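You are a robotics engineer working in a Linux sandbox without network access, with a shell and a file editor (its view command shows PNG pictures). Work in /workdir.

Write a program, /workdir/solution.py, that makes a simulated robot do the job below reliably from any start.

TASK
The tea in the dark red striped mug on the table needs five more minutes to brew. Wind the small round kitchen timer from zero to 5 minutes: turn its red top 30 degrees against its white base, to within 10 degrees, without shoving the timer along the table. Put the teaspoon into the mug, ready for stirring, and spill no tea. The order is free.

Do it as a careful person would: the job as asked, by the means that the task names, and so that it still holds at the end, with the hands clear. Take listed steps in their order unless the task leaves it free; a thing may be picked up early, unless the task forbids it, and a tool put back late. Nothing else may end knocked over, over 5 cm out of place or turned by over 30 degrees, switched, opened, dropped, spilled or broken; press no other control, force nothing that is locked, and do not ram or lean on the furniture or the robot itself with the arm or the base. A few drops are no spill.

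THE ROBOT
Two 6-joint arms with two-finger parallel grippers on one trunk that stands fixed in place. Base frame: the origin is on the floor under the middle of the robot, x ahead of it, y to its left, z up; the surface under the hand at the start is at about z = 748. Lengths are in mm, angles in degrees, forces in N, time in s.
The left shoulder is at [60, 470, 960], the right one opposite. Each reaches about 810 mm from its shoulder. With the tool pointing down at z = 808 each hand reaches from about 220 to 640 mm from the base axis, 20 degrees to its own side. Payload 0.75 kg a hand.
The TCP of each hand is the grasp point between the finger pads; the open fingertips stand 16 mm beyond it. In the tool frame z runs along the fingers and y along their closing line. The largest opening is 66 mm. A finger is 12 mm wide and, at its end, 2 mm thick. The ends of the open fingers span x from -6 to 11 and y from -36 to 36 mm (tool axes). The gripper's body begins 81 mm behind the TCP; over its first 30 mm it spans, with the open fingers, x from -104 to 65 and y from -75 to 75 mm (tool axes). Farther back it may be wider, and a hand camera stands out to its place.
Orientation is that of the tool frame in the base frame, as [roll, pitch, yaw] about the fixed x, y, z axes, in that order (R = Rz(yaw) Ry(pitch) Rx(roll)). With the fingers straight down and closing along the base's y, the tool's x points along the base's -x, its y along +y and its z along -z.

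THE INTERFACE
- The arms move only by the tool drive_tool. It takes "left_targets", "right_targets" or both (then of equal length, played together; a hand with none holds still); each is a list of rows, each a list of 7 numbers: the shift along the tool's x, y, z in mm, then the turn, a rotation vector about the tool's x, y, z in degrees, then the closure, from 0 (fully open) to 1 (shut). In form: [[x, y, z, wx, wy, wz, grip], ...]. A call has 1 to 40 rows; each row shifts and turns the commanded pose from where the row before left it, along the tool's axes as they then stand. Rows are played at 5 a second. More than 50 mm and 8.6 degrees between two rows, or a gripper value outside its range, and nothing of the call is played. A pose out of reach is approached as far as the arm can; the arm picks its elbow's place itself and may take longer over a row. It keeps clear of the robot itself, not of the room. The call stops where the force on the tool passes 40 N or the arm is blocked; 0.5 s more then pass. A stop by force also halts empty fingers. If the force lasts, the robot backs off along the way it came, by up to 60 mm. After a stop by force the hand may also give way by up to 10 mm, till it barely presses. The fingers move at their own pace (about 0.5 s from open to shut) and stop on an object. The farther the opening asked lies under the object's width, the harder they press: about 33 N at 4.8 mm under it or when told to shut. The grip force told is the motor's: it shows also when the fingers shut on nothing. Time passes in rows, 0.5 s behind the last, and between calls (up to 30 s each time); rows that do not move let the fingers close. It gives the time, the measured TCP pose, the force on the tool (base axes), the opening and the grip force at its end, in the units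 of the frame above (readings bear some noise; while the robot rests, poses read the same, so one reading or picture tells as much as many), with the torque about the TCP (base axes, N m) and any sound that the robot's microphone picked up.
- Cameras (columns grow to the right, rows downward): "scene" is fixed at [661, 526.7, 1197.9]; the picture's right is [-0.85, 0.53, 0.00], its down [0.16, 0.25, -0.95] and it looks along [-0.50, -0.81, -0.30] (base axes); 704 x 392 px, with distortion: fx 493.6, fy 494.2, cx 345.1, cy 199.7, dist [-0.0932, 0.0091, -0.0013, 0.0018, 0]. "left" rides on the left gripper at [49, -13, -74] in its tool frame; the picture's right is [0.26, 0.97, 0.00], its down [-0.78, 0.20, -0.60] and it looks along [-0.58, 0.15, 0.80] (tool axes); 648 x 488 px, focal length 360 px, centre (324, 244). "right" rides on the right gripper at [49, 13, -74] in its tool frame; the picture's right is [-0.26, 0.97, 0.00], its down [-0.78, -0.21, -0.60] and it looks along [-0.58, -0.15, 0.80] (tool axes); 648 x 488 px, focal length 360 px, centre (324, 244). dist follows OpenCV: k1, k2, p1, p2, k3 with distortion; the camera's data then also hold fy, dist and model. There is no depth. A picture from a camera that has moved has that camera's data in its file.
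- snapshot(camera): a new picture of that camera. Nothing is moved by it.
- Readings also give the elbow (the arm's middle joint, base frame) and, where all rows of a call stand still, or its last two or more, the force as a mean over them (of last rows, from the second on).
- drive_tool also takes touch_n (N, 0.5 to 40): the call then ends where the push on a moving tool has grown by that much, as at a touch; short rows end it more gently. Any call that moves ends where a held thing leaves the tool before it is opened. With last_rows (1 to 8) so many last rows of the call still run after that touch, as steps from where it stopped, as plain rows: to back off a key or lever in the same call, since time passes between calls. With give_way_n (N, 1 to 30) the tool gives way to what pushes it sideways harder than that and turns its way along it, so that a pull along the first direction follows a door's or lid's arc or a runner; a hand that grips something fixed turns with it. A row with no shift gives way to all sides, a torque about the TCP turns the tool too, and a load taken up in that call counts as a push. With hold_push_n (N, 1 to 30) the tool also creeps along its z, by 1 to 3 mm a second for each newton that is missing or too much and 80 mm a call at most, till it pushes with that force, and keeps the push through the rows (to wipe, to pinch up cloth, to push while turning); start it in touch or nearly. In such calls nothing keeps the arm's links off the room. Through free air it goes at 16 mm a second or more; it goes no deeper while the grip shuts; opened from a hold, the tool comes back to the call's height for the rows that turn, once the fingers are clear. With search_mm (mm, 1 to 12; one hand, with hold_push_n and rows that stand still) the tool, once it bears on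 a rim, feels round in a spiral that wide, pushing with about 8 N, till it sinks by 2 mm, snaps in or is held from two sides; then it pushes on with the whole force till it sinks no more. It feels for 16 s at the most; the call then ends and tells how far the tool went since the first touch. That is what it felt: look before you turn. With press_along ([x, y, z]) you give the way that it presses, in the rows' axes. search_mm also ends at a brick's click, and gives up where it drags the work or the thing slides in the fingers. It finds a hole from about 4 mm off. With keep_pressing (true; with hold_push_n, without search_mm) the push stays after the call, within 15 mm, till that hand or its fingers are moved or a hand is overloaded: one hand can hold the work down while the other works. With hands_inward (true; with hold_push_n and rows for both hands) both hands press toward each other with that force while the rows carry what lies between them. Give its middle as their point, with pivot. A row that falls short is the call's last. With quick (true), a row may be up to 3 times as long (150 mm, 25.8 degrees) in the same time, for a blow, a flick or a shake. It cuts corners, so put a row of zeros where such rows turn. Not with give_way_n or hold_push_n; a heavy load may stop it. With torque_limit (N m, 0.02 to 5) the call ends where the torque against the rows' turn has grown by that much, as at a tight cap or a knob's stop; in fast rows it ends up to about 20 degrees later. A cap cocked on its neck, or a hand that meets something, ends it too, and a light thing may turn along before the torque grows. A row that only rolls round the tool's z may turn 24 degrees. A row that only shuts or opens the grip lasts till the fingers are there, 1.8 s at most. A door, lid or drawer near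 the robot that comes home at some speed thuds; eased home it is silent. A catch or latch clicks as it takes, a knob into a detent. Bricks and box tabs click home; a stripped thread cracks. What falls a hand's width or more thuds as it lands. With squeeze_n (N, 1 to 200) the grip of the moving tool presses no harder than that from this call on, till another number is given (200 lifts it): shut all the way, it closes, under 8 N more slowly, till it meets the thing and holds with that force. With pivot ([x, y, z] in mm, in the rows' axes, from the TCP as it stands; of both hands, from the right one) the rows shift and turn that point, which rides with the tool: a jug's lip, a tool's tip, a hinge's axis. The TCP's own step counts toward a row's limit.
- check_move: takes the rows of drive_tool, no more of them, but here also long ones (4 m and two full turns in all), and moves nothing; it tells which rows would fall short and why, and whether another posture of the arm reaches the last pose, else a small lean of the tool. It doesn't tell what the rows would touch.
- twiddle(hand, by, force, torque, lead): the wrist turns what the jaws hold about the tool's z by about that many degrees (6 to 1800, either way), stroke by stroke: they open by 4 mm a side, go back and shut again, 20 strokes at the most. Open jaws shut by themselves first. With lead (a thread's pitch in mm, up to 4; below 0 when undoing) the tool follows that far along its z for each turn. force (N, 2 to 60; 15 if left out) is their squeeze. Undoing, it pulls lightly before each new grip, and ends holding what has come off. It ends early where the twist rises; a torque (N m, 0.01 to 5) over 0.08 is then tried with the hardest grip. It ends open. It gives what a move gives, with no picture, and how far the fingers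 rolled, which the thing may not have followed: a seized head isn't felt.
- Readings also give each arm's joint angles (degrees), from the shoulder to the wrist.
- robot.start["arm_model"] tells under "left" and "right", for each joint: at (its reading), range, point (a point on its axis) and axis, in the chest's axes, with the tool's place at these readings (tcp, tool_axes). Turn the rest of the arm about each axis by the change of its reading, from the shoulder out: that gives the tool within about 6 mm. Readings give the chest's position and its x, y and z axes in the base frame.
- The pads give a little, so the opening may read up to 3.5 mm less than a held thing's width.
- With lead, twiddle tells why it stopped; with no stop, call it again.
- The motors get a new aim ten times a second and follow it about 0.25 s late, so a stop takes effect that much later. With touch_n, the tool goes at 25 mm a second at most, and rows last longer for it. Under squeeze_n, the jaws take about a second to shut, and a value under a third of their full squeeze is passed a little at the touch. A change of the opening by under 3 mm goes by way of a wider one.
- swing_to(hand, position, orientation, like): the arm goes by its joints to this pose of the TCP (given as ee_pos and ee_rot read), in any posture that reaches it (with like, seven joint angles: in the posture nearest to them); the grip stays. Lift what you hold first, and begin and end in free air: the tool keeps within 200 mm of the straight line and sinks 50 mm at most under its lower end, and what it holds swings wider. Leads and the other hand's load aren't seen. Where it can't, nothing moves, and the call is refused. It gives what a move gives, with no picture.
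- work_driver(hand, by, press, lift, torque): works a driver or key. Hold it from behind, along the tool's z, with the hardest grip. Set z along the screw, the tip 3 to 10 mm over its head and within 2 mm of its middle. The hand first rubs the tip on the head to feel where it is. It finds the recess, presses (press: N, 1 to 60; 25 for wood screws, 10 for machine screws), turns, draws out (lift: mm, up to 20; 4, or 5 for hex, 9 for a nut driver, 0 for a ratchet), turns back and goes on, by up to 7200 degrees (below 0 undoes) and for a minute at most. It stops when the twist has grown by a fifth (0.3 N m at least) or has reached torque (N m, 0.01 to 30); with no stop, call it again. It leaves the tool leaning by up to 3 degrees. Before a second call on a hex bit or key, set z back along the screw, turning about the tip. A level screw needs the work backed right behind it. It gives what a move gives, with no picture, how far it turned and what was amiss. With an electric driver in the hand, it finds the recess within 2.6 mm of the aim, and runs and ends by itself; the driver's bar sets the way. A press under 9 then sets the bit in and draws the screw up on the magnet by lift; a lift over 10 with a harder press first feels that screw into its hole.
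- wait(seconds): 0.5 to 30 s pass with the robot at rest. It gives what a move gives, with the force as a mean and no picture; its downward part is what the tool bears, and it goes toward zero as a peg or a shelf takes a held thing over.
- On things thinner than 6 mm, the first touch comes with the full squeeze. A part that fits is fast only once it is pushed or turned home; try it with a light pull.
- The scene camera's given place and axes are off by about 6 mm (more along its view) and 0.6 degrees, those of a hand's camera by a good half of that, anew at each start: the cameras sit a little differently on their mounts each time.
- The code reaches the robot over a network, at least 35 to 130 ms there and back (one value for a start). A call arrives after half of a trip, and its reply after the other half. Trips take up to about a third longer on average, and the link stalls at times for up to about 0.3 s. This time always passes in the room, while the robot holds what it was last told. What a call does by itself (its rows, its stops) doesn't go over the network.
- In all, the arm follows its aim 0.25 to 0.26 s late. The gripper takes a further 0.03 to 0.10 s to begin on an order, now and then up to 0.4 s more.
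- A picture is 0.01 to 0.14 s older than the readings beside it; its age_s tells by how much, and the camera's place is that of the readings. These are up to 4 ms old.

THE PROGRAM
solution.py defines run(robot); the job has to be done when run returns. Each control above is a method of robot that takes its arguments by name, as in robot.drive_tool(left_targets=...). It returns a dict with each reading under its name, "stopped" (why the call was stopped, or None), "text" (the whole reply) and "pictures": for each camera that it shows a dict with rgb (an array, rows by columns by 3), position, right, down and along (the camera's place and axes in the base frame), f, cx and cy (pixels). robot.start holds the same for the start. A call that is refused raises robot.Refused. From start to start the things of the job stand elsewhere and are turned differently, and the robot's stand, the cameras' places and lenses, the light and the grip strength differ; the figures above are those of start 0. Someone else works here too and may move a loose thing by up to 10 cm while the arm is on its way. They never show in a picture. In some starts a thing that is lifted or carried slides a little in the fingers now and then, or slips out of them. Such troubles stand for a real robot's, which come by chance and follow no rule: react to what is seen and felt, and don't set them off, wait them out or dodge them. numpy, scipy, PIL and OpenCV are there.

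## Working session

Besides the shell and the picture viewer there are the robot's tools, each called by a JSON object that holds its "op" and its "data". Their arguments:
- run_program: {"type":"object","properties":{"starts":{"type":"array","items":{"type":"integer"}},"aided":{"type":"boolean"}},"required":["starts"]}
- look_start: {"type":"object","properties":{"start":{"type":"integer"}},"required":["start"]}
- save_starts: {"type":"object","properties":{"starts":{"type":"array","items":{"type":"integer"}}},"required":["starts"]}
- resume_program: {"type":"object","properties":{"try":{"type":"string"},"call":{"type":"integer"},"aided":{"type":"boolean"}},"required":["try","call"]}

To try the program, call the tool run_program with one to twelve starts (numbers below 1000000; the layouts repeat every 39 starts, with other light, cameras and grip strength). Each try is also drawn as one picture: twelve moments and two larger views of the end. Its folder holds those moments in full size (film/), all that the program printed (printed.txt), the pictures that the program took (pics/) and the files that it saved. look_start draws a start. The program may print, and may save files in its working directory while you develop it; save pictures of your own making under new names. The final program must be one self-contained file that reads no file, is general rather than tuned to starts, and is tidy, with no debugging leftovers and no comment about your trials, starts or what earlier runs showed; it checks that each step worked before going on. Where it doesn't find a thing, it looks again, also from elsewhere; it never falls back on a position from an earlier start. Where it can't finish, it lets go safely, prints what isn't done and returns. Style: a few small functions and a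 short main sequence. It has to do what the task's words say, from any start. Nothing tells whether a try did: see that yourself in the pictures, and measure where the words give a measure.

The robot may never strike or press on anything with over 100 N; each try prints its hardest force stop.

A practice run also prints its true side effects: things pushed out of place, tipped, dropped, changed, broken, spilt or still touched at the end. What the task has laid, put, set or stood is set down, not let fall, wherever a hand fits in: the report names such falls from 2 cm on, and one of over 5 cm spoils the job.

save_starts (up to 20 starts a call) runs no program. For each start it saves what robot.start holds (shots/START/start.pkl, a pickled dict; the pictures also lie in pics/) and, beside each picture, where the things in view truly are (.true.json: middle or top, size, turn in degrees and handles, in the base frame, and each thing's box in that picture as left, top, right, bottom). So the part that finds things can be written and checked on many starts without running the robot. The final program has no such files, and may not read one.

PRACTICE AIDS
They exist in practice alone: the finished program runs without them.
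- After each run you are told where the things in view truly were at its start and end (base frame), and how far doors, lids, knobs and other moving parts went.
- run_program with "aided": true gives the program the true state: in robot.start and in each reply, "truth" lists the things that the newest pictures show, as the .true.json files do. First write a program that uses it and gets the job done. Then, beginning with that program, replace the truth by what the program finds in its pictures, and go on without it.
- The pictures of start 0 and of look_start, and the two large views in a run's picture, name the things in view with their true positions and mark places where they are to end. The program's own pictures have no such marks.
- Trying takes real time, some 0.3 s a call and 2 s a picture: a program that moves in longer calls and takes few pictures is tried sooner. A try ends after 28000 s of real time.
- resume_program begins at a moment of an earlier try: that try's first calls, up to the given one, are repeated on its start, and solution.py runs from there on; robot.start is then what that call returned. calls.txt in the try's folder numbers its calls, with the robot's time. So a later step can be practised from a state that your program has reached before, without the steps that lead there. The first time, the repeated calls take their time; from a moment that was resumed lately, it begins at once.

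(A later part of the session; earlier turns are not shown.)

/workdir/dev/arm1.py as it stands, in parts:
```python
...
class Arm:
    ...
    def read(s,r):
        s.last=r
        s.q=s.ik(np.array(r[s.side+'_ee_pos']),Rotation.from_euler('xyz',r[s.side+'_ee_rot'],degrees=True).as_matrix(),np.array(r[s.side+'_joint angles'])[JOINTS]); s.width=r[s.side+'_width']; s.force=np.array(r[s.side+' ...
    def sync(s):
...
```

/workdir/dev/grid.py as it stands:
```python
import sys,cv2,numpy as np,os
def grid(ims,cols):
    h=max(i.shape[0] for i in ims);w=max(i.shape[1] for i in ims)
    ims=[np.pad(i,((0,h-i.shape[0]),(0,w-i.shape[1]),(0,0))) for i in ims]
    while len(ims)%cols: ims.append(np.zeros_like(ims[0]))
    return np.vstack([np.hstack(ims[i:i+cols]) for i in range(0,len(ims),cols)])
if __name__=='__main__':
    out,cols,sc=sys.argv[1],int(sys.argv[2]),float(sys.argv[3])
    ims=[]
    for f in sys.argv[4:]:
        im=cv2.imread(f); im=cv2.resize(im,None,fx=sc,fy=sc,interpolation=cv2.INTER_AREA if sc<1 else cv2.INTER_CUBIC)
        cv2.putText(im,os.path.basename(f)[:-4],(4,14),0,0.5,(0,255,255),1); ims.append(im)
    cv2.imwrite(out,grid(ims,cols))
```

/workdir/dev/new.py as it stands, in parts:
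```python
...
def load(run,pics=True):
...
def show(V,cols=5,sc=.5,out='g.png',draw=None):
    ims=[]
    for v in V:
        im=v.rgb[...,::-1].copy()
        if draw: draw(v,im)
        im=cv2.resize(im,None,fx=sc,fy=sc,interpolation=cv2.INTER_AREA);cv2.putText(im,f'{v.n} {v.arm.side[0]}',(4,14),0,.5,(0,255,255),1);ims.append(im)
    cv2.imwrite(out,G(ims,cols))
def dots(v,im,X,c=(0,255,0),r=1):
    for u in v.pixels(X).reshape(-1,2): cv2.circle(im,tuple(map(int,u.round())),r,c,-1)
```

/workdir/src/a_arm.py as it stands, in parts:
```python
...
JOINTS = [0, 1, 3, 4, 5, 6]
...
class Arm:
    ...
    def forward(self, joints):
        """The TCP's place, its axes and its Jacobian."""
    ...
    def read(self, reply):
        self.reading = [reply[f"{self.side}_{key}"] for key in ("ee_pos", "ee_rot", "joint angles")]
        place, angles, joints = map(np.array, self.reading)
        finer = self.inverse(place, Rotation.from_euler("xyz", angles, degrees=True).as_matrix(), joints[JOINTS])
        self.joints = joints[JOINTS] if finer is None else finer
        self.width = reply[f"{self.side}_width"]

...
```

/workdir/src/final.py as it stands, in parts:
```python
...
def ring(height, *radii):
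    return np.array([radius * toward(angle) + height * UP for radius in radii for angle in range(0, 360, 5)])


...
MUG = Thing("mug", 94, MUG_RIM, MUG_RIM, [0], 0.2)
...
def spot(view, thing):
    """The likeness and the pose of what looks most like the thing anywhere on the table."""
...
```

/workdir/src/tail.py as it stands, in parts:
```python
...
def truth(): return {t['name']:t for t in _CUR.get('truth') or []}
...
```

```bash
cd /workdir/src; cat -n c_task.py
```

```text
     1	def tour(arm, stations):
     2	    """Take a picture from each station; they are given for the left hand and mirrored for the right."""
     3	    views = []
     4	    for x, y, z, heading, tilt in stations:
     5	        arm.swing(np.array([x, arm.sign * y, z]), attitude(arm.sign * heading, tilt))
     6	        views.append(arm.look())
     7	    return views
     8	
     9	
    10	def look_at(arm, target, distance):
    11	    """Take a picture of a point from above, clear of the fingers, as steeply as the reach allows."""
    12	    on_tool = arm.mount[0] + distance * np.array([-0.33, 0.09 * arm.sign, 0.94])
    13	    for tilt in range(-15, 60, 5):
    14	        axes = attitude(bearing(target - arm.shoulder), tilt)
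    15	        place = target - axes @ on_tool
    16	        place[2] = max(place[2], CLEAR)
    17	        if arm.posture(place, axes) is not None:
    18	            arm.swing(place, axes)
    19	            return arm.look()
    20	    raise Trouble("a place to look from is out of reach")
    21	
    22	
    23	def find(arm, thing, last_seen):
    24	    """A fresh view of a thing and its pose. If it is not where it was last seen, the table is searched."""
    25	    for stations in ([], SEARCH, [(x, y, z, heading + 60, tilt) for x, y, z, heading, tilt in SEARCH]):
    26	        hint = pick_out(tour(arm, stations), thing) if stations else last_seen[thing.name]
    27	        if hint is not None:
    28	            view = look_at(arm, hint[:3] + UP * thing.height - 40 * (thing is SPOON) * toward(hint[3]), 320 - thing.height)
    29	            score, pose = spot(view, thing)
    30	            if score > thing.least:
    31	                last_seen[thing.name] = pose
    32	                return view, pose
    33	    raise Trouble(f"the {thing.name} was not found")
    34	
    35	
    36	def find_mug(arm, last_seen):
    37	    """A view of the mug and its pose, whose yaw points along its handle."""
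    38	    view, mug = find(arm, MUG, last_seen)
    39	    poses = np.array([[*mug[:3], yaw] for yaw in range(0, 360, 4)])
    40	    return view, poses[likeness(view, MUG_HANDLE, poses).argmax()]
    41	
    42	
    43	def obstacles(mug, timer):
    44	    """Upright cylinders (x, y, radius, top) for the mug, its handle, the robot's stand and the timer."""
    45	    posts = [(*(mug[:3] + out * toward(mug[3]))[:2], radius, mug[2] + top)
    46	             for out, radius, top in ((0, 41, 95), (48, 14, 87), (64, 14, 87))]
    47	    return np.array(posts + [(-9830, 0, 10000, 835)] + ([] if timer is None else [(*timer[:2], 45, mug[2] + 60)]))
    48	
    49	
    50	def clearance(place, axes, posts):
    51	    """The gap between the nearly shut hand and the obstacles."""
    52	    points = (HAND @ axes.T + place)[:, None]
    53	    return np.maximum(apart(points, posts) - posts[:, 2], points[..., 2] - posts[:, 3]).min()
    54	
    55	
    56	def over_handle(spoon, slant, height):
    57	    """The tool's pose with the fingertips at a height over the spoon's handle, the bowl toward its +x."""
    58	    twist, tilt, cant = slant
    59	    axes = attitude(spoon[3] + 180 + twist, tilt, cant)
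    60	    return spoon[:3] + GRIP_AT * toward(spoon[3]) + UP * height - axes @ PINCH, axes
    61	
    62	
    63	def plan_pinch(arm, spoon, posts):
    64	    """The most upright slant (twist, tilt, cant) in which the hand gets at the spoon's handle."""
    65	    def cost(slant):
    66	        gap = clearance(*over_handle(spoon, slant, 0), posts)
    67	        return abs(np.add(slant, [0, 4, 0])) @ [2, 1, 2] + 2 * max(0, 12 - gap) + 10 * max(0, 4 - gap)
    68	
    69	    for slant in sorted(itertools.product((0, -12, 12), range(-16, 25, 4), range(-12, 13, 4)), key=cost):
    70	        if all(arm.posture(*over_handle(spoon, slant, height), margin=5) is not None for height in (-5, HOVER)):
    71	            return slant
    72	    raise Trouble("the teaspoon is out of reach")
    73	
    74	
    75	def follow_spoon(arm, spoon):
    76	    """The spoon's pose, corrected by a close look at its handle."""
    77	    score, pose = fit(arm.look(), SPOON_HANDLE, np.r_[spoon[:2], arm.table, spoon[3]], [2, 2, 0, 0.5])
    78	    if score < 0.3:
    79	        raise Trouble("the teaspoon is no longer under the hand")
    80	    along = toward(pose[3])
    81	    return pose - np.r_[along * ((pose - spoon)[:3] @ along), 0]
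    82	
    83	
    84	def pick_up_spoon(arm, spoon, posts):
    85	    """Pinch the handle and lift. Gives the tool's pose at the pinch and the spoon's tip in the tool's frame."""
    86	    slant = plan_pinch(arm, spoon, posts)
    87	    arm.swing(*over_handle(spoon, slant, HOVER))
    88	    arm.jaws(AJAR)
    89	    for height in (90, 50, 28, 14):
    90	        arm.line(*over_handle(spoon, slant, height), step=10)
    91	        spoon = follow_spoon(arm, spoon)
    92	    arm.touch_table()
    93	    place, axes = arm.pose()
    94	    level = (place + axes @ PINCH)[2] - abs(axes[2, :2]) @ [5, AJAR / 2]
    95	    if abs(level - arm.table) > 10:
    96	        raise Trouble("the fingertips did not come down on the table")
    97	    arm.table = level
    98	    spoon = follow_spoon(arm, spoon)
    99	    arm.grip = 1.0
   100	    arm.press_down(4)
   101	    place, axes = arm.pose()
   102	    if not 5 < arm.width < 13:
   103	        arm.jaws(AJAR)
   104	        raise Trouble("the fingers missed the teaspoon")
   105	    arm.line(place + UP * 15, axes, step=4, free=False)
   106	    arm.line(place + UP * HOVER, axes)
   107	    return (place, axes), (spoon[:3] + 24 * toward(spoon[3]) + 6 * UP - place) @ axes * [1, 0, 1]
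   108	
   109	
   110	def over_mug(mug, tip, heading, height):
   111	    """The tool's pose with the leaning spoon's tip at a height on its way to the mug's floor."""
   112	    axes = attitude(heading, 90 - LEAN - np.degrees(np.arctan2(tip[2] - 10, tip[0])))
   113	    back = np.interp(height, [10, 90], [20, 0])
   114	    return mug[:3] + UP * height - back * toward(heading) - axes @ tip, axes
   115	
   116	
   117	def plan_lean(arm, mug, tip, posts):
   118	    """The heading toward which to lean the spoon: within reach, clear of things, in sight of the other hand."""
   119	    choices = []
   120	    for heading in range(-140, 141, 10):
   121	        poses = [over_mug(mug, tip, heading, height) for height in (10, 160)]
   122	        postures = [arm.posture(*pose, margin=5) for pose in poses]
   123	        if all(joints is not None for joints in postures):
   124	            gap, bend = clearance(*poses[0], posts[1:]), min(joints[4] for joints in postures)
   125	            choices.append((abs(heading + 60 * arm.sign) / 4 + 3 * max(0, 25 - gap) + max(0, 40 - bend), heading))
   126	    if not choices:
   127	        raise Trouble("the mug is out of reach")
   128	    return min(choices)[1]
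   129	
   130	
   131	def watch_mug(arm, mug):
   132	    """The mug's place as the free hand sees it from the side."""
   133	    heading, reach = bearing(mug[:3] - arm.shoulder), min(apart(mug, arm.shoulder) - 280, 650)
   134	    try:
   135	        for aside in (0, -12, 12):
   136	            arm.swing(np.r_[(arm.shoulder + reach * toward(heading))[:2], 1020], attitude(heading + aside, 34 + abs(aside) / 2))
   137	            score, pose = spot(arm.look(), MUG)
   138	            if score > MUG.least:
   139	                return pose[:2]
   140	    finally:
   141	        arm.park()
   142	    raise Trouble("the free hand does not see the mug")
   143	
   144	
   145	def stand_spoon(hand, watcher, tip, mug, offset, timer):
   146	    """Lower the held spoon to the mug's floor and let go; offset leads from the watcher's frame to the hand's."""
   147	    for _ in range(4):
   148	        heading = plan_lean(hand, mug, tip, obstacles(mug, timer))
   149	        hand.swing(*over_mug(mug, tip, heading, 160))
   150	        hand.line(*over_mug(mug, tip, heading, 115))
   151	        now = watch_mug(watcher, mug) + offset
   152	        if apart(now, mug) < 5:
   153	            break
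   154	        hand.line(*over_mug(mug, tip, heading, 160))
   155	        mug = np.r_[now, mug[2:]]
   156	    else:
   157	        raise Trouble("the mug does not stay in its place")
   158	    if hand.width < 3:
   159	        raise Trouble("the teaspoon slipped out of the fingers")
   160	    for height, step in ((90, 8), (25, 8), (11, 4)):
   161	        hand.line(*over_mug(mug, tip, heading, height), step=step, free=False)
   162	    hand.jaws(AJAR)
   163	    place, axes = hand.pose()
   164	    hand.line(place - 30 * axes[:, 2] + 15 * UP, axes, step=6, free=False)
   165	
   166	
   167	def spoon_in_mug(view, mug):
   168	    """Whether a handle crosses the mug's rim: a streak that differs from what lies on both sides of it."""
   169	    return streak(view, mug) > 0.085
   170	
   171	
   172	def streak(view, mug):
   173	    points = np.array([ring(z, r) for r, z in np.linspace((27, 80), (50, 116), 16)]) + mug[:3]
   174	    colours = view.sample(view.rgb, points) + 10.0
   175	    tints = colours / colours.sum(2, keepdims=True)
   176	    contrast = np.minimum(*(abs(tints - np.roll(tints, side, 1)).sum(2) for side in (-3, 3)))
   177	    return np.median(contrast, 0).max()
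   178	
   179	
   180	def put_spoon_in_mug(hand, watcher, last_seen):
   181	    view, mug = find_mug(hand, last_seen)
   182	    if last_seen[SPOON.name] is None and spoon_in_mug(view, mug):
   183	        return
   184	    side_on = watch_mug(watcher, mug)
   185	    pinch, tip = pick_up_spoon(hand, find(hand, SPOON, last_seen)[1], obstacles(mug, last_seen[TIMER.name]))
   186	    mug[:3], last_seen[SPOON.name] = spot(view, MUG)[1][:3], None
   187	    try:
   188	        stand_spoon(hand, watcher, tip, mug, mug[:2] - side_on, last_seen[TIMER.name])
   189	    except Trouble:
   190	        if 3 < hand.width < 13:
   191	            lay_back(hand, *pinch)
   192	        raise
   193	    withdraw(hand)
   194	    if not spoon_in_mug(*find_mug(hand, last_seen)):
   195	        raise Trouble("the teaspoon is not seen in the mug")
   196	
   197	
   198	def lay_back(arm, place, axes):
   199	    """Lay the held spoon down where it was picked up."""
   200	    arm.rise(CLEAR + 20)
   201	    arm.swing(place + UP * HOVER, axes)
   202	    arm.line(place + UP * 12, axes, step=8)
   203	    arm.touch_table()
   204	    arm.jaws(AJAR)
   205	
   206	
   207	def withdraw(arm):
   208	    """Take the empty hand up, clear of everything on the table, and open it."""
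   209	    arm.rise(arm.table + HOVER)
   210	    arm.rise(CLEAR)
   211	    arm.jaws(OPEN)
   212	
   213	
   214	def outline_timer(view, timer):
   215	    """The timer's exact pose, from the outline of its red top."""
   216	    red, green = view.rgb[..., 0].astype(float), view.rgb[..., 1]
   217	    mask = cv2.morphologyEx(((red / 2 > green) & (red > 70)).astype(np.uint8), cv2.MORPH_OPEN, np.ones((3, 3)))
   218	    edge = np.argwhere(mask > cv2.erode(mask, cv2.getStructuringElement(cv2.MORPH_CROSS, (3, 3))))[:, ::-1]
   219	    rays = view.rays(edge) @ view.axes.T
   220	
   221	    def misses(place, rays):
   222	        return np.min([apart(view.place + rays * (place[2] + height - view.place[2]) / rays[:, 2:], place) - radius
   223	                       for radius, height in DOME], 0)
   224	
   225	    if likeness(view, TIMER_TOP, timer[None])[0] > 0.4:
   226	        rays = rays[abs(misses(timer, rays)) < 5]
   227	        result = least_squares(misses, timer[:3], loss="cauchy", f_scale=0.4, args=(rays,))
   228	        if (abs(result.fun) < 0.7).sum() > 120 and abs(result.x[2] - timer[2]) < 12:
   229	            return np.r_[result.x, 0]
   230	    raise Trouble("the timer is no longer under the hand")
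   231	
   232	
   233	def over_timer(timer, heading, tilt, height):
   234	    """The tool's pose with the pads at a height over their place on the timer's top."""
   235	    axes = attitude(heading, tilt)
   236	    return timer[:3] + UP * (46.5 + height) - axes @ PADS, axes
   237	
   238	
   239	def read_scale(arm, timer, heading, tilt):
   240	    """Look at the timer from the side. Gives its pose, the bearing of a number and that of the pointer, or None."""
   241	    place, axes = over_timer(timer, heading, max(tilt, 20), 55)
   242	    arm.line(place - 45 * toward(heading), axes)
   243	    view = arm.look()
   244	    timer = outline_timer(view, fit(view, TIMER_TOP, timer, [4, 4, 0, 0])[1])
   245	    bearings = bearing(view.place - timer[:3]) + np.arange(-57, 57, 0.5)
   246	    wall = np.array([timer[:3] + 31 * toward(angle) for angle in bearings])
   247	    shades = view.sample(view.rgb[..., 0], np.array([wall + UP * z for z in np.arange(44, 48, 0.5)])).mean(0)
   248	    paper = cv2.morphologyEx(shades[None], cv2.MORPH_CLOSE, np.ones((1, 45)))[0]
   249	    ink = np.maximum(0.88 - shades / paper, 0)
   250	    numbers = ink @ np.exp(6j * np.radians(bearings))
   251	    if abs(numbers) < 0.5 * ink.sum() + 0.3:
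   252	        raise Trouble("the timer's scale cannot be read")
   253	    mark = view.sample(view.maps["red"], np.array([wall + UP * z for z in range(25, 31)])).mean(0) > 0.6
   254	    pointer = bearings[mark].mean() if mark.sum() > 3 and np.ptp(bearings[mark]) < 12 else None
   255	    return timer, np.angle(numbers, deg=True) / 6, pointer
   256	
   257	
   258	def turn_top(arm, timer, angle):
   259	    """Turn the gripped top clockwise about the timer's axis, pressing lightly so that the base stays put."""
   260	    place, axes = arm.pose()
   261	    path = [arm.joints + arm.errors[:6]]
   262	    for step in turn(np.outer(np.linspace(0, -angle, 9)[1:], UP)):
   263	        path.append(arm.inverse(timer[:3] + step @ (place - timer[:3]), step @ axes, path[-1]))
   264	    aims = arm.aim + path - path[0]
   265	    press = np.degrees(np.degrees(arm.forward(path[0])[2][2]) / 1000 * -PRESS / STIFFNESS)
   266	    arm.command([aims[0] + press / 2, aims[0] + press, *(aims + press), aims[-1] + press, aims[-1] + press / 2, aims[-1]])
   267	
   268	
   269	def wind_by(arm, timer, heading, tilt, angle):
   270	    """Come down over the timer's top, turn it by an angle and let go."""
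   271	    for height in (50, 35, 25, 18, 11, 5, 0):
   272	        arm.line(*over_timer(timer, heading + angle / 2, tilt, height), step=4 + height / 10)
   273	        if height in (35, 18, 0):
   274	            timer = outline_timer(arm.look(), timer)
   275	    try:
   276	        arm.jaws(0, squeeze=25)
   277	        if not 56 < arm.width < 64:
   278	            raise Trouble("the fingers missed the timer's top")
   279	        turn_top(arm, timer, angle)
   280	    finally:
   281	        arm.jaws(OPEN)
   282	    place, axes = arm.pose()
   283	    arm.line(place + UP * 45, axes, step=7, free=False)
   284	
   285	
   286	def wind_timer(arm, last_seen, scale):
   287	    """Wind until the scale shows five minutes. scale keeps the last reading and its number's bearing."""
   288	    timer = find(arm, TIMER, last_seen)[1]
   289	    heading = bearing(timer[:3] - arm.shoulder)
   290	    tilts = [tilt for tilt in range(0, 31, 3)
   291	             if all(arm.posture(*over_timer(timer, heading + side, tilt, 50), margin=5) is not None for side in (-16, 16))]
   292	    if not tilts:
   293	        raise Trouble("the timer is out of reach")
   294	    arm.swing(*over_timer(timer - np.r_[45 * toward(heading), 0], heading, max(tilts[0], 20), 130))
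   295	    for _ in range(4):
   296	        timer, number, pointer = read_scale(arm, timer, heading, tilts[0])
   297	        if pointer is not None:
   298	            scale["wound"] = wrap(pointer - number - 25, 60) + 25
   299	        elif scale["number"] is not None:
   300	            scale["wound"] = wrap(scale["wound"] + scale["number"] - number - 25, 60) + 25
   301	        scale["number"] = None
   302	        if abs(scale["wound"] - FIVE_MINUTES) < 4.5:
   303	            return
   304	        wind_by(arm, timer, heading, tilts[0], FIVE_MINUTES + 1.5 - scale["wound"])
   305	        scale["number"] = number
   306	    raise Trouble("the timer does not come to five minutes")
   307	
   308	
   309	def keep_trying(step, arm, *arguments):
   310	    """Do a step, starting it afresh after any trouble. Tells whether it got done."""
   311	    for _ in range(6):
   312	        try:
   313	            step(arm, *arguments)
   314	            return True
   315	        except (Trouble, arm.robot.Refused) as trouble:
   316	            print(f"{step.__name__}: {trouble}")
   317	        finally:
   318	            withdraw(arm)
   319	    return False
   320	
   321	
   322	def run(robot):
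   323	    left, right = Arm(robot, "left"), Arm(robot, "right")
   324	    views = []
   325	    for arm, other in ((left, right), (right, left)):
   326	        other.park()
   327	        views += tour(arm, SURVEY)
   328	        calibrate(arm, views[-len(SURVEY):])
   329	    last_seen = {thing.name: pick_out(views, thing) for thing in (SPOON, MUG, TIMER)}
   330	    if not keep_trying(put_spoon_in_mug, right, left, last_seen):
   331	        print("Not done: the teaspoon is not in the mug.")
   332	    timer = last_seen[TIMER.name]
   333	    winder = right if timer is not None and timer[1] < 0 else left
   334	    if winder is left:
   335	        right.park()
   336	    if not keep_trying(wind_timer, winder, last_seen, {"wound": 0.0, "number": None}):
   337	        print("Not done: the timer is not wound to five minutes.")
```

```bash
cd /workdir/dev; cat new.py; cat ts.py; cat sm.py
```

```text
import sys,pickle,time,types,os,glob
_f=os.environ.get('SRC','final.py').split()
exec(''.join(open('/workdir/src/'+f).read() for f in _f))
from grid import grid as G
np.set_printoptions(precision=1,suppress=True,linewidth=220)
def load(run,pics=True):
    S,LOG,E,TR=pickle.load(open(f'/workdir/runs/{run}/log.pkl','rb'))
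    r=types.SimpleNamespace(start=S);A={h:Arm(r,h) for h in ('left','right')}
    for h in E:A[h].errors=E[h]
    V=[]
    for n,v in enumerate(LOG):
        if pics is False or (callable(pics) and not pics(n,v)): continue
        a=A[v['side']];a.width=v['width'];w=View(a,dict(v,rgb=cv2.imdecode(v['png'],1)),v['joints']);w.tag=v['tag'];w.n=n;w.truth=v['truth'];w.clock=v['clock'];V.append(w)
    return S,A,V,TR
def show(V,cols=5,sc=.5,out='g.png',draw=None):
    ims=[]
    for v in V:
        im=v.rgb[...,::-1].copy()
        if draw: draw(v,im)
        im=cv2.resize(im,None,fx=sc,fy=sc,interpolation=cv2.INTER_AREA);cv2.putText(im,f'{v.n} {v.arm.side[0]}',(4,14),0,.5,(0,255,255),1);ims.append(im)
    cv2.imwrite(out,G(ims,cols))
def dots(v,im,X,c=(0,255,0),r=1):
    for u in v.pixels(X).reshape(-1,2): cv2.circle(im,tuple(map(int,u.round())),r,c,-1)
from new import *
def streak2(view,mug,pc=30,lo=-35,hi=22):
    lines=np.array([[mug[:3]+36*toward(a)+95*UP+np.outer(np.linspace(lo,hi,20),.5*toward(a+d)+.87*UP)+s*toward(a+d+90) for a in range(0,360,4) for d in(-24,-12,0,12,24)] for s in(-8,0,8)])
    l,m,r=(np.log(view.sample(view.rgb,x)+10.) for x in lines)
    c=np.minimum(abs(m-l).max(2),abs(m-r).max(2))*view.sample(view.maps['not red'],lines[1])
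    return np.percentile(c,pc,axis=1).max()
D=[]
for d in sorted(glob.glob('/workdir/runs/01[23]_*')):
    S,A,V,TR=load(os.path.basename(d),lambda n,v:v['tag'].endswith('find_mug>find') or n in(11,14,15))
    for v in V:
        t=v.truth.get('teaspoon');inside=bool(t and t['centre'][2]>790)
        s,m=spot(v,MUG)
        if s>.35:D.append((inside,v,m))
for k in [(20,-35,22),(30,-35,22),(50,-35,22),(30,-50,22),(40,-50,22),(30,-20,20)]:
    R=np.array([(i,streak2(v,m,*k)) for i,v,m in D]);print(k,'in',(100*np.sort(R[R[:,0]==1,1])).astype(int),'out',len(R),(100*np.sort(R[R[:,0]==0,1])[-8:]).astype(int))
from new import *
import re
for d in sorted(glob.glob('/workdir/runs/'+sys.argv[1]+'*')):
    L=open(d+'/log.txt').read();S,A,V,TR=load(os.path.basename(d),False);a=A['right']
    def mn(p): x=[float(x) for x in re.findall(p,L)]; return '/'.join(f'{v:.2f}'[1:] for v in sorted(x)[:2])
    held=[];W=[];F=0
    for n,k,tag,r in TR:
        if k=='snapshot':continue
        F=max(F,*[np.linalg.norm(r[h+'_wrist_force']) for h in A])
        a.read(r);p,R=a.pose();t={t['name']:t for t in r.get('truth',[])}.get('teaspoon')
        if 3<a.width<13:
            W.append(a.width)
            if t:
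                if not held: sh=np.array([0,0,0.]);c0=None
                held.append((p,R,np.array(t['centre']),t['tilt']-np.degrees(np.arcsin(-R[2,0]))))
    s=''
    if held:
        p,R,c,_=held[0];c0=PINCH+R.T@(44.5*toward(bearing(R[:,0]))+4*UP);sh=p+R@c0-c
        D=np.array([[*(R.T@(c+sh-p)-c0),t-held[0][3]] for p,R,c,t in held]);s=D[abs(D).argmax(0),range(4)].round().astype(int)
    print(d[14:],'spoon',mn(r'teaspoon (\d\.\d+)'),'foll',mn(r'score (\S+)'),'mug',mn(r' mug (\d\.\d+)'),'tim',mn(r' timer (\d\.\d+)'),'slant',*re.findall(r'plan_pinch.*-> (\S+)',L),'h',*re.findall(r'plan_lean.*-> (\S+)',L),'w',W and (min(W),max(W)),'drift',s,'F%d'%F,'str',*re.findall(r'streak.*-> (\S+)',L),'raise',len(re.findall('RAISED',L)))
```

```bash
cd /workdir/dev; cat > tf.py <<'E'
from new import *
import collections
D=collections.defaultdict(list)
for d in sorted(glob.glob('/workdir/runs/'+sys.argv[1]+'*')):
    S,A,V,TR=load(os.path.basename(d),False)
    for n,k,tag,r in TR:
        if k=='snapshot':continue
        for h in A:
            D[(h,tag.replace('keep_trying>',''))].append((np.linalg.norm(r[h+'_wrist_force']),d[14:],n,r[h+'_joint angles'],r[h+'_wrist_force']))
for k,v in sorted(D.items(),key=lambda kv:-max(kv[1])[0])[:14]:
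    v.sort(reverse=True);print(k,'%.0f'%v[0][0],*v[0][1:])
E
python3 tf.py '01[23]'; python3 - <<'E'
import pickle,glob,numpy as np
for f in sorted(glob.glob('/workdir/shots/*/start.pkl'))[:60:4]:
    s=pickle.load(open(f,'rb'));print(f[15:-10],s['left_ee_pos'],s['left_ee_rot'],s['right_ee_pos'],s['right_ee_rot'])
E
cat ../runs/013_start57/log.txt | cut -c1-170; grep -n "mug" ../runs/013_start45/log.txt | cut -c1-170
```

```text
('right', 'stand_spoon') 35 013_start57 61 [34.7, 52.0, 0.0, 41.3, 61.8, 47.4, -74.0] [29.4, 19.4, -2.0]
('right', 'find') 35 013_start45 72 [37.7, 39.5, 0.0, 45.6, 2.2, 88.7, -4.3] [27.8, 20.3, 6.7]
('left', 'wind_by') 35 012_start42 87 [41.2, 57.7, 0.0, 36.5, -6.0, 70.4, 22.4] [-24.8, 24.1, -0.8]
('right', 'find_mug>find') 34 013_start45 67 [19.1, 42.1, 0.0, 41.1, 2.7, 110.5, -5.2] [31.4, 11.8, 5.0]
('left', 'find') 33 013_start45 108 [50.2, 39.8, 0.0, 44.6, 0.2, 108.2, 1.5] [-20.0, 24.2, -9.7]
('right', 'wind_by') 32 013_start47 83 [43.5, 60.2, 0.0, 31.8, 3.8, 74.8, -13.7] [-23.7, -21.5, -0.7]
('left', 'stand_spoon>watch_mug') 32 013_start48 64 [61.7, 40.6, 0.0, 42.0, -1.2, 61.9, 2.1] [-14.5, 27.1, -8.2]
('right', 'wind_by>turn_top') 31 013_start47 94 [46.4, 62.3, 0.0, 36.8, -5.8, 67.9, 22.8] [-21.2, -22.3, 4.3]
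('left', 'watch_mug') 31 013_start45 69 [57.1, 38.6, 0.0, 45.9, 0.2, 64.5, -0.2] [-14.6, 26.0, -7.3]
('right', 'keep_trying') 31 013_start48 76 [12.1, 38.8, 0.0, 47.7, 4.9, 109.7, -1.3] [-28.6, -6.9, -8.7]
('left', 'wind_by>turn_top') 30 012_start42 98 [38.4, 59.8, 0.0, 41.9, 3.2, 63.0, -14.5] [-23.4, 18.2, 2.3]
('right', 'pick_up_spoon') 29 013_start57 46 [37.9, 58.6, 0.0, 35.8, 2.8, 80.1, 30.0] [22.7, 17.7, -3.0]
('left', '') 28 013_start47 1 [64.5, 44.2, 0.0, 26.8, 0.1, 109.4, 64.4] [-11.2, 23.4, -10.2]
('left', 'keep_trying') 28 012_start42 84 [39.7, 37.3, 0.0, 63.2, -1.6, 60.2, 4.2] [21.1, -18.0, 0.0]
0 [289.9, 11.1, 1056.7] [179.4, -0.4, -180.0] [307.4, -284.3, 1160.9] [-179.7, -0.2, -179.9]
12 [282.2, 69.6, 1071.1] [179.2, -0.3, 180.0] [313.4, -277.5, 1138.5] [-179.6, -0.3, -179.9]
16 [353.3, 26.6, 1026.7] [179.2, -0.5, 179.9] [362.2, -355.5, 1133.1] [-179.8, -0.4, -179.9]
2 [290.0, 7.1, 1026.9] [179.2, -0.4, 179.9] [343.6, -289.9, 1078.1] [-179.6, -0.5, 180.0]
6 [344.2, 84.1, 1028.0] [179.4, -0.4, 180.0] [327.3, -260.8, 1126.7] [-179.6, -0.5, 180.0]
 tour l [8] -> [8] #19 v7 t28.2
 tour r [8] -> [8] #36 v15 t54.8
 pick_out [16] [6] -> [ 443.  -101.5  750.   183.9] #36 v15 t54.8
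 pick_out [16] [6] -> [558.2  -3.1 750.   -3.8] #36 v15 t54.8
 pick_out [16] [6] -> [533.4 220.2 750.    1.8] #36 v15 t54.8
      spot 16 mug 0.44 [553.   -7.5 750.    1.9]
   find r [6] {} -> (v16,[553.   -7.5 750.    1.9]) #38 v16 t67.6
  find_mug r {} -> (v16,[553.   -7.5 750.  112. ]) #38 v16 t67.6
      spot 17 mug 0.36 [557.5  -3.8 750.   -0.8]
  watch_mug l [553.   -7.5 750.  112. ] -> [557.5  -3.8] #41 v17 t74.4
      spot 18 teaspoon 0.55 [ 444.2 -101.6  750.   184.3]
  find r [6] {} -> (v18,[ 444.2 -101.6  750.   184.3]) #43 v18 t76.2
   plan_pinch r [ 444.2 -101.6  750.   184.3] A -> (0,4,4) #43 v18 t76.2
      score 0.73
   follow_spoon r [ 444.2 -101.6  750.   184.3] -> [ 444.1 -100.6  750.   184. ] #47 v19 t81.3
      score 0.78
   follow_spoon r [ 444.1 -100.6  750.   184. ] -> [ 444.1 -100.2  750.   183.7] #49 v20 t82.8
      score 0.81
   follow_spoon r [ 444.1 -100.2  750.   183.7] -> [444.1 -99.9 750.  183.6] #51 v21 t84.2
      score 0.83
   follow_spoon r [444.1 -99.9 750.  183.6] -> [ 444.2 -100.9  750.   184.1] #53 v22 t85.5
      score 0.78
   follow_spoon r [ 444.2 -100.9  750.   184.1] -> [ 444.2 -101.7  748.6  184.5] #56 v23 t89.2
  pick_up_spoon r [ 444.2 -101.6  750.   184.3] A -> (([535.5 -95.5 765.5],A),[116.  -0.   2.]) #60 v23 t96.3
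      spot 16 mug 0.44 [554.1  -6.7 748.6   0.8]
   plan_lean r [554.1  -6.7 748.6 112. ] [116.  -0.   2.] A -> 80 #60 v23 t96.3
      spot 24 mug 0.37 [557.6  -4.3 750.    0.6]
   watch_mug l [554.1  -6.7 748.6 112. ] -> [557.6  -4.3] #65 v24 t109.3
  stand_spoon r l [116.  -0.   2.] [554.1  -6.7 748.6 112. ] [-3.4 -3. ] [533.4 220.2 750.    1.8] -> None #70 v24 t118.2
      spot 25 mug 0.41 [555.1  -6.2 748.6   7. ]
   find r [6] {} -> (v25,[555.1  -6.2 748.6   7. ]) #74 v25 t125.5
  find_mug r {} -> (v25,[555.1  -6.2 748.6 112. ]) #74 v25 t125.5
  streak v25 [555.1  -6.2 748.6 112. ] -> 0.18 #74 v25 t125.5
 keep_trying <function put_spoon_in_mug at  r l {} -> True #75 v25 t126.6
      spot 26 timer 1.00 [535.1 220.9 750.   -2.2]
  find l [6] {} -> (v26,[535.1 220.9 750.   -2.2]) #78 v26 t134.9
   outline_timer v27 [534.5 219.5 750.   -2.2] -> [532.3 221.4 752.8   0. ] #81 v27 t138.9
  read_scale l [535.1 220.9 750.   -2.2] -27.68 0 -> ([532.3 221.4 752.8   0. ],23.18,None) #81 v27 t138.9
   outline_timer v28 [532.3 221.4 752.8   0. ] -> [532.9 221.3 753.    0. ] #84 v28 t142.2
   outline_timer v29 [532.9 221.3 753.    0. ] -> [532.8 221.2 752.9   0. ] #87 v29 t144.6
   outline_timer v30 [532.8 221.2 752.9   0. ] -> [532.9 221.4 752.9   0. ] #91 v30 t148.0
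   turn_top l [532.9 221.4 752.9   0. ] 31.50 -> None #93 v30 t152.4
  wind_by l [532.3 221.4 752.8   0. ] -27.68 0 31.50 -> None #95 v30 t156.0
   outline_timer v31 [531.7 220.9 752.8   0. ] -> [532.3 221.3 752.8   0. ] #97 v31 t157.9
  read_scale l [532.3 221.4 752.8   0. ] -27.68 0 -> ([532.3 221.3 752.8   0. ],-6.64,None) #97 v31 t157.9
 keep_trying <function wind_timer at 0x7fa8 l {} {} -> True #100 v31 t162.2
6:      spot 16 mug 0.18 [ 526.8 -313.3  750.     2.4]
9:      spot 23 mug 0.27 [ 541.5 -310.6  750.     0.6]
11:  find_mug r {} -> (v23,[ 541.5 -310.6  750.   292. ]) #52 v23 t87.1
12:      spot 24 mug 0.37 [ 554.2 -295.5  750.    -0.7]
13:  watch_mug l [ 541.5 -310.6  750.   292. ] -> [ 554.2 -295.5] #55 v24 t99.3
22:      spot 28 mug 0.65 [ 562.1 -305.5  750.     1. ]
24:  find_mug r {} -> (v28,[ 562.1 -305.5  750.   288. ]) #68 v28 t125.7
25:      spot 29 mug 0.38 [ 553.9 -295.   750.     1.6]
26:  watch_mug l [ 562.1 -305.5  750.   288. ] -> [ 553.9 -295. ] #71 v29 t137.7
41:      spot 28 mug 0.66 [ 561.6 -305.5  751.2    0.4]
43:      spot 36 mug 0.39 [ 554.5 -295.5  750.     2.4]
44:   watch_mug l [ 561.6 -305.5  751.2  288. ] -> [ 554.5 -295.5] #95 v36 t183.6
46:      spot 37 mug 0.53 [ 552.8 -306.   751.2    1.8]
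48:  find_mug r {} -> (v37,[ 552.8 -306.   751.2  288. ]) #104 v37 t201.3
50: keep_trying <function put_spoon_in_mug at  r l {} -> True #106 v37 t203.7
```

```bash
cd /workdir/dev; cat ../runs/013_start45/log.txt | cut -c1-150 | head -52; cat > t1.py <<'E'
from new import *
S,A,V,TR=load('013_start45',lambda n,v:n in(16,23,28,37))
def d(v,im):
    s,m=spot(v,MUG);dots(v,im,ring(94,39)+m[:3]);print(v.n,s,m,v.place,v.joints,v.truth.get('mug',{}).get('centre'),list(v.truth))
show(V,2,.8,draw=d)
for n,k,tag,r in TR:
    if n in(37,38,51,52,67,68,103,104):print(n,k,r['clock'],r.get('right_joint angles'))
print(A['right'].errors)
E
python3 t1.py
```

```text
 tour l [8] -> [8] #19 v7 t28.9
 tour r [8] -> [8] #36 v15 t56.5
 pick_out [16] [6] -> [621.6 -75.2 750.   17.5] #36 v15 t56.5
 pick_out [16] [6] -> [ 562.5 -304.8  750.    -5.1] #36 v15 t56.5
 pick_out [16] [6] -> [395.2  84.4 750.   -0.8] #36 v15 t56.5
      spot 16 mug 0.18 [ 526.8 -313.3  750.     2.4]
    tour r [6] -> [6] #50 v22 t83.0
    pick_out [6] [6] -> [ 561.3 -305.5  750.     1.4] #50 v22 t83.0
      spot 23 mug 0.27 [ 541.5 -310.6  750.     0.6]
   find r [6] {} -> (v23,[ 541.5 -310.6  750.     0.6]) #52 v23 t87.1
  find_mug r {} -> (v23,[ 541.5 -310.6  750.   292. ]) #52 v23 t87.1
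      spot 24 mug 0.37 [ 554.2 -295.5  750.    -0.7]
  watch_mug l [ 541.5 -310.6  750.   292. ] -> [ 554.2 -295.5] #55 v24 t99.3
      spot 25 teaspoon 0.57 [633.3 -68.1 750.   17.6]
  find r [6] {} -> (v25,[633.3 -68.1 750.   17.6]) #57 v25 t101.6
   plan_pinch r [633.3 -68.1 750.   17.6] A -> (0,-12,0) #57 v25 t101.6
      score 0.83
   follow_spoon r [633.3 -68.1 750.   17.6] -> [633.8 -69.7 750.   17.7] #61 v26 t111.1
      score 0.03
   follow_spoon RAISED Trouble('the teaspoon is no longer under the hand')
  pick_up_spoon RAISED Trouble('the teaspoon is no longer under the hand')
      spot 28 mug 0.65 [ 562.1 -305.5  750.     1. ]
   find r [6] {} -> (v28,[ 562.1 -305.5  750.     1. ]) #68 v28 t125.7
  find_mug r {} -> (v28,[ 562.1 -305.5  750.   288. ]) #68 v28 t125.7
      spot 29 mug 0.38 [ 553.9 -295.   750.     1.6]
  watch_mug l [ 562.1 -305.5  750.   288. ] -> [ 553.9 -295. ] #71 v29 t137.7
      spot 30 teaspoon 0.78 [ 620.3 -187.8  750.   346.6]
  find r [6] {} -> (v30,[ 620.3 -187.8  750.   346.6]) #73 v30 t139.9
   plan_pinch r [ 620.3 -187.8  750.   346.6] A -> (0,-4,0) #73 v30 t139.9
      score 0.73
   follow_spoon r [ 620.3 -187.8  750.   346.6] -> [ 620.9 -185.3  750.   347.4] #77 v31 t148.4
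      score 0.80
   follow_spoon r [ 620.9 -185.3  750.   347.4] -> [ 620.8 -185.4  750.   347.4] #79 v32 t150.2
      score 0.78
   follow_spoon r [ 620.8 -185.4  750.   347.4] -> [ 620.9 -184.9  750.   347.8] #81 v33 t151.7
      score 0.73
   follow_spoon r [ 620.9 -184.9  750.   347.8] -> [ 620.9 -185.1  750.   347.8] #83 v34 t153.1
      score 0.77
   follow_spoon r [ 620.9 -185.1  750.   347.8] -> [ 620.9 -185.   751.2  348.1] #86 v35 t156.9
  pick_up_spoon r [ 620.3 -187.8  750.   346.6] A -> (([ 529.8 -165.2  767.4],A),[116.2   0.   18.7]) #90 v35 t164.4
      spot 28 mug 0.66 [ 561.6 -305.5  751.2    0.4]
   plan_lean r [ 561.6 -305.5  751.2  288. ] [116.2   0.   18.7] A -> 60 #90 v35 t164.4
      spot 36 mug 0.39 [ 554.5 -295.5  750.     2.4]
   watch_mug l [ 561.6 -305.5  751.2  288. ] -> [ 554.5 -295.5] #95 v36 t183.6
  stand_spoon r l [116.2   0.   18.7] [ 561.6 -305.5  751.2  288. ] [  7.7 -10.5] [395.2  84.4 750.   -0.8] -> None #100 v36 t192.8
      spot 37 mug 0.53 [ 552.8 -306.   751.2    1.8]
   find r [6] {} -> (v37,[ 552.8 -306.   751.2    1.8]) #104 v37 t201.3
  find_mug r {} -> (v37,[ 552.8 -306.   751.2  288. ]) #104 v37 t201.3
  streak v37 [ 552.8 -306.   751.2  288. ] -> 0.14 #104 v37 t201.3
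 keep_trying <function put_spoon_in_mug at  r l {} -> True #106 v37 t203.7
      spot 38 timer 0.98 [394.5  82.  750.   -1.6]
  find l [6] {} -> (v38,[394.5  82.  750.   -1.6]) #109 v38 t211.4
16 0.18465339 [ 526.8 -313.3  750.     2.4] [ 521.8 -297.7 1060.7] [ 19.   57.6  13.2   2.7 124.3  -5.1] None ['dial', 'teaspoon', 'red mug', 'lid', 'satsuma', 'orange juice bottle', 'kitchen scale tare button', 'apple', 'fruit bowl', 'kitchen scale']
23 0.26731506 [ 541.5 -310.6  750.     0.6] [ 522.8 -299.3 1059.1] [ 18.8  54.4  19.5   2.8 120.3  -5. ] None ['dial', 'teaspoon', 'red mug', 'lid', 'satsuma', 'orange juice bottle', 'kitchen scale tare button', 'apple', 'fruit bowl', 'kitchen scale']
28 0.65035903 [ 562.1 -305.5  750.     1. ] [ 500.5 -304.4 1068.2] [ 19.1  42.1  40.9   2.6 110.7  -5.1] None ['dial', 'teaspoon', 'red mug', 'lid', 'orange juice bottle', 'satsuma', 'kitchen scale tare button', 'fruit bowl', 'apple', 'kitchen scale']
37 0.5933029 [ 552.9 -306.5  750.     6.2] [ 521.7 -299.9 1063.4] [ 18.8  54.4  18.6   2.6 121.1  -5. ] None ['dial', 'teaspoon', 'red mug', 'lid', 'satsuma', 'orange juice bottle', 'kitchen scale tare button', 'apple', 'fruit bowl', 'kitchen scale']
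37 drive_tool 67.9 [19.0, 56.9, 0.0, 14.4, 2.7, 123.7, -5.1]Traceback (most recent call last):
  File "/workdir/dev/t1.py", line 7, in <module>
    if n in(37,38,51,52,67,68,103,104):print(n,k,r['clock'],r.get('right_joint angles'))
                                                 ~^^^^^^^^^
KeyError: 'clock'
```

View /workdir/dev/g.png

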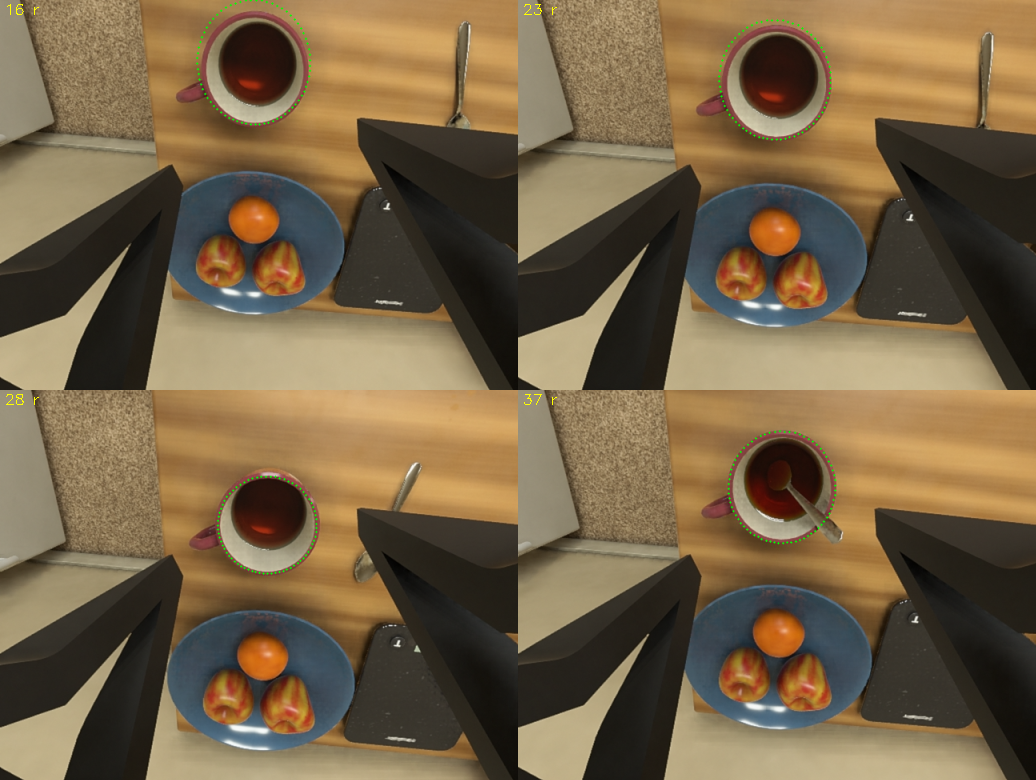

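```bash
cd /workdir/dev; cat > t1.py <<'E'
from new import *
S,A,V,TR=load('013_start45',lambda n,v:n in(16,23,28,37))
a=A['right'];print(a.errors,a.limits.tolist())
for n,k,tag,r in TR:
    if n in(37,39,51,53,54,55,67,69,103,105) and k!='snapshot':
        q=np.array(r['right_joint angles'])[JOINTS];a.read(r)
        print(n,k,r['clock'],q,a.joints,r['right_ee_pos'],r['right_ee_rot'],a.forward(q)[0],r['right_elbow'],r['right_wrist_force'])
for v in V: print(v.n,v.joints,a.forward(v.joints)[0],v.truth['red mug']['centre'])
for e in range(0,30,4): print(e,np.linalg.det(a.forward(np.array([19,50,e,0,120,0.]))[2]).round(2),end='; ')
E
python3 t1.py; ls ../runs/013_start45/pics | sed -n '30,80p' | tr '\n' ' '; for n in 017 024 029 038; do cat ../runs/013_start45/pics/${n}_*.json | tr -d ' \n' | cut -c1-330; echo; done; sed -n '37,38p;51,52p' ../runs/013_start45/calls.txt | cut -c1-200
```

```text
[ 0.  -0.3 -0.  -2.6 -3.3  5.9 -0.   0.6  0.4  2.6 -2.3 -1.8] [[-175.0, 175.0], [-104.0, 70.0], [2.0, 178.0], [-175.0, 175.0], [-105.0, 126.0], [-175.0, 175.0]]
37 drive_tool 67.9 [ 19.   56.9  14.4   2.7 123.7  -5.1] [ 19.   57.6  13.2   2.7 124.3  -5.1] [545.8, -294.4, 976.8] [176.0, -14.7, -154.2] [ 545.7 -294.4  977.3] [328.4, -378.7, 1075.2] [1.0, 1.4, 1.5]
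39 drive_tool 71.4 [ 18.4  -6.9 103.3   2.2  97.9  -7.8] [ 18.4  -6.9 103.3   2.2  97.9  -7.8] [315.8, -376.8, 1037.9] [175.8, -13.8, -153.3] [ 315.8 -376.9 1038.1] [83.1, -463.1, 1266.7] [2.9, -0.4, -5.2]
51 drive_tool 87.1 [ 18.7  54.1  20.2   2.9 120.2  -5.1] [ 18.7  54.   20.5   2.9 120.   -5.1] [546.6, -295.7, 975.4] [175.8, -14.1, -154.6] [ 546.7 -296.   975.6] [322.2, -381.5, 1085.3] [18.7, 6.2, 4.7]
53 drive_tool 93.2 [ 18.7  54.   20.7   2.9 119.9  -5.1] [ 18.7  54.1  20.6   2.9 119.9  -5.1] [546.8, -295.9, 974.1] [175.8, -14.2, -154.6] [ 546.7 -296.   974.1] [323.8, -381.2, 1086.1] [12.8, 5.3, 2.6]
55 drive_tool 99.3 [ 18.7  54.   20.8   2.9 119.8  -5.1] [ 18.7  54.   20.7   2.9 119.9  -5. ] [546.8, -296.1, 974.2] [175.8, -14.2, -154.7] [ 546.9 -295.9  973.6] [323.8, -381.2, 1086.1] [8.0, 3.3, 0.5]
67 drive_tool 125.7 [ 19.1  42.1  41.1   2.7 110.5  -5.2] [ 19.1  42.   41.1   2.7 110.5  -5.2] [525.8, -299.5, 984.8] [176.0, -13.3, -154.7] [ 525.8 -299.3  984.2] [288.5, -390.2, 1143.9] [31.4, 11.8, 5.0]
69 drive_tool 131.7 [ 19.   41.8  41.3   2.7 110.6  -5.1] [ 19.   41.7  41.5   2.7 110.5  -5.2] [524.9, -300.1, 986.0] [176.0, -13.3, -154.7] [ 525.2 -300.5  986. ] [289.6, -391.9, 1145.4] [21.4, 8.5, 2.7]
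103 drive_tool 201.3 [ 18.7  54.2  19.4   2.7 121.   -5.1] [ 18.7  54.   19.9   2.6 120.7  -5.1] [545.7, -297.0, 978.1] [176.1, -14.3, -154.7] [ 545.9 -297.   978.7] [322.1, -379.1, 1085.6] [2.7, -0.3, 1.3]
105 drive_tool 202.9 [ 18.7  43.9  36.1   2.5 113.4  -5.3] [ 18.7  43.8  36.1   2.5 113.4  -5.3] [531.0, -301.7, 993.3] [176.2, -13.0, -154.8] [ 531.2 -302.   992.7] [296.8, -390.3, 1134.5] [-17.6, -8.0, -9.4]
16 [ 19.   57.6  13.2   2.7 124.3  -5.1] [ 545.8 -294.4  976.8] [552.0, -313.0, 796.0]
23 [ 18.8  54.4  19.5   2.8 120.3  -5. ] [ 547.7 -295.3  975.5] [552.0, -313.0, 796.0]
28 [ 19.1  42.1  40.9   2.6 110.7  -5.1] [ 526.1 -299.5  985. ] [552.0, -313.0, 796.0]
37 [ 18.8  54.4  18.6   2.6 121.1  -5. ] [ 546.9 -296.2  979.9] [552.0, -313.0, 796.0]
0 41.02; 4 27.22; 8 12.5; 12 -2.96; 16 -18.98; 20 -35.36; 24 -51.89; 28 -68.38; 034_right.png 037_right.json 037_right.png 039_right.json 039_right.png 042_right.json 042_right.png 044_right.json 044_right.png 047_right.json 047_right.png 049_right.json 049_right.png 052_right.json 052_right.png 054_right.json 054_right.png 056_right.json 056_right.png 059_right.json 059_right.png 061_right.json 061_right.png 064_right.json 064_right.png 067_left.json 067_left.png 071_right.json 071_right.png 076_right.json 076_right.png 078_right.json 078_right.png 085_right.json 085_right.png 087_left.json 087_left.png 091_right.json 091_right.png 096_right.json 096_right.png 098_right.json 098_right.png 100_right.json 100_right.png 102_right.json 102_right.png 106_right.json 106_right.png 116_left.json 116_left.png 

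{"position":[275.5,-111.1,1114.0],"right":[0.0715,0.9931,-0.0924],"down":[0.9534,-0.0408,0.2988],"along":[0.2929,-0.1094,-0.9498],"f":359.5,"cx":324.0,"cy":244.0,"age_s":0.039}


37 67.9 s drive_tool
38 68.0 s snapshot
51 87.1 s drive_tool
52 87.2 s snapshotcat: '../runs/013_start45/pics/017_*.json': No such file or directory
cat: '../runs/013_start45/pics/024_*.json': No such file or directory
cat: '../runs/013_start45/pics/038_*.json': No such file or directory
```

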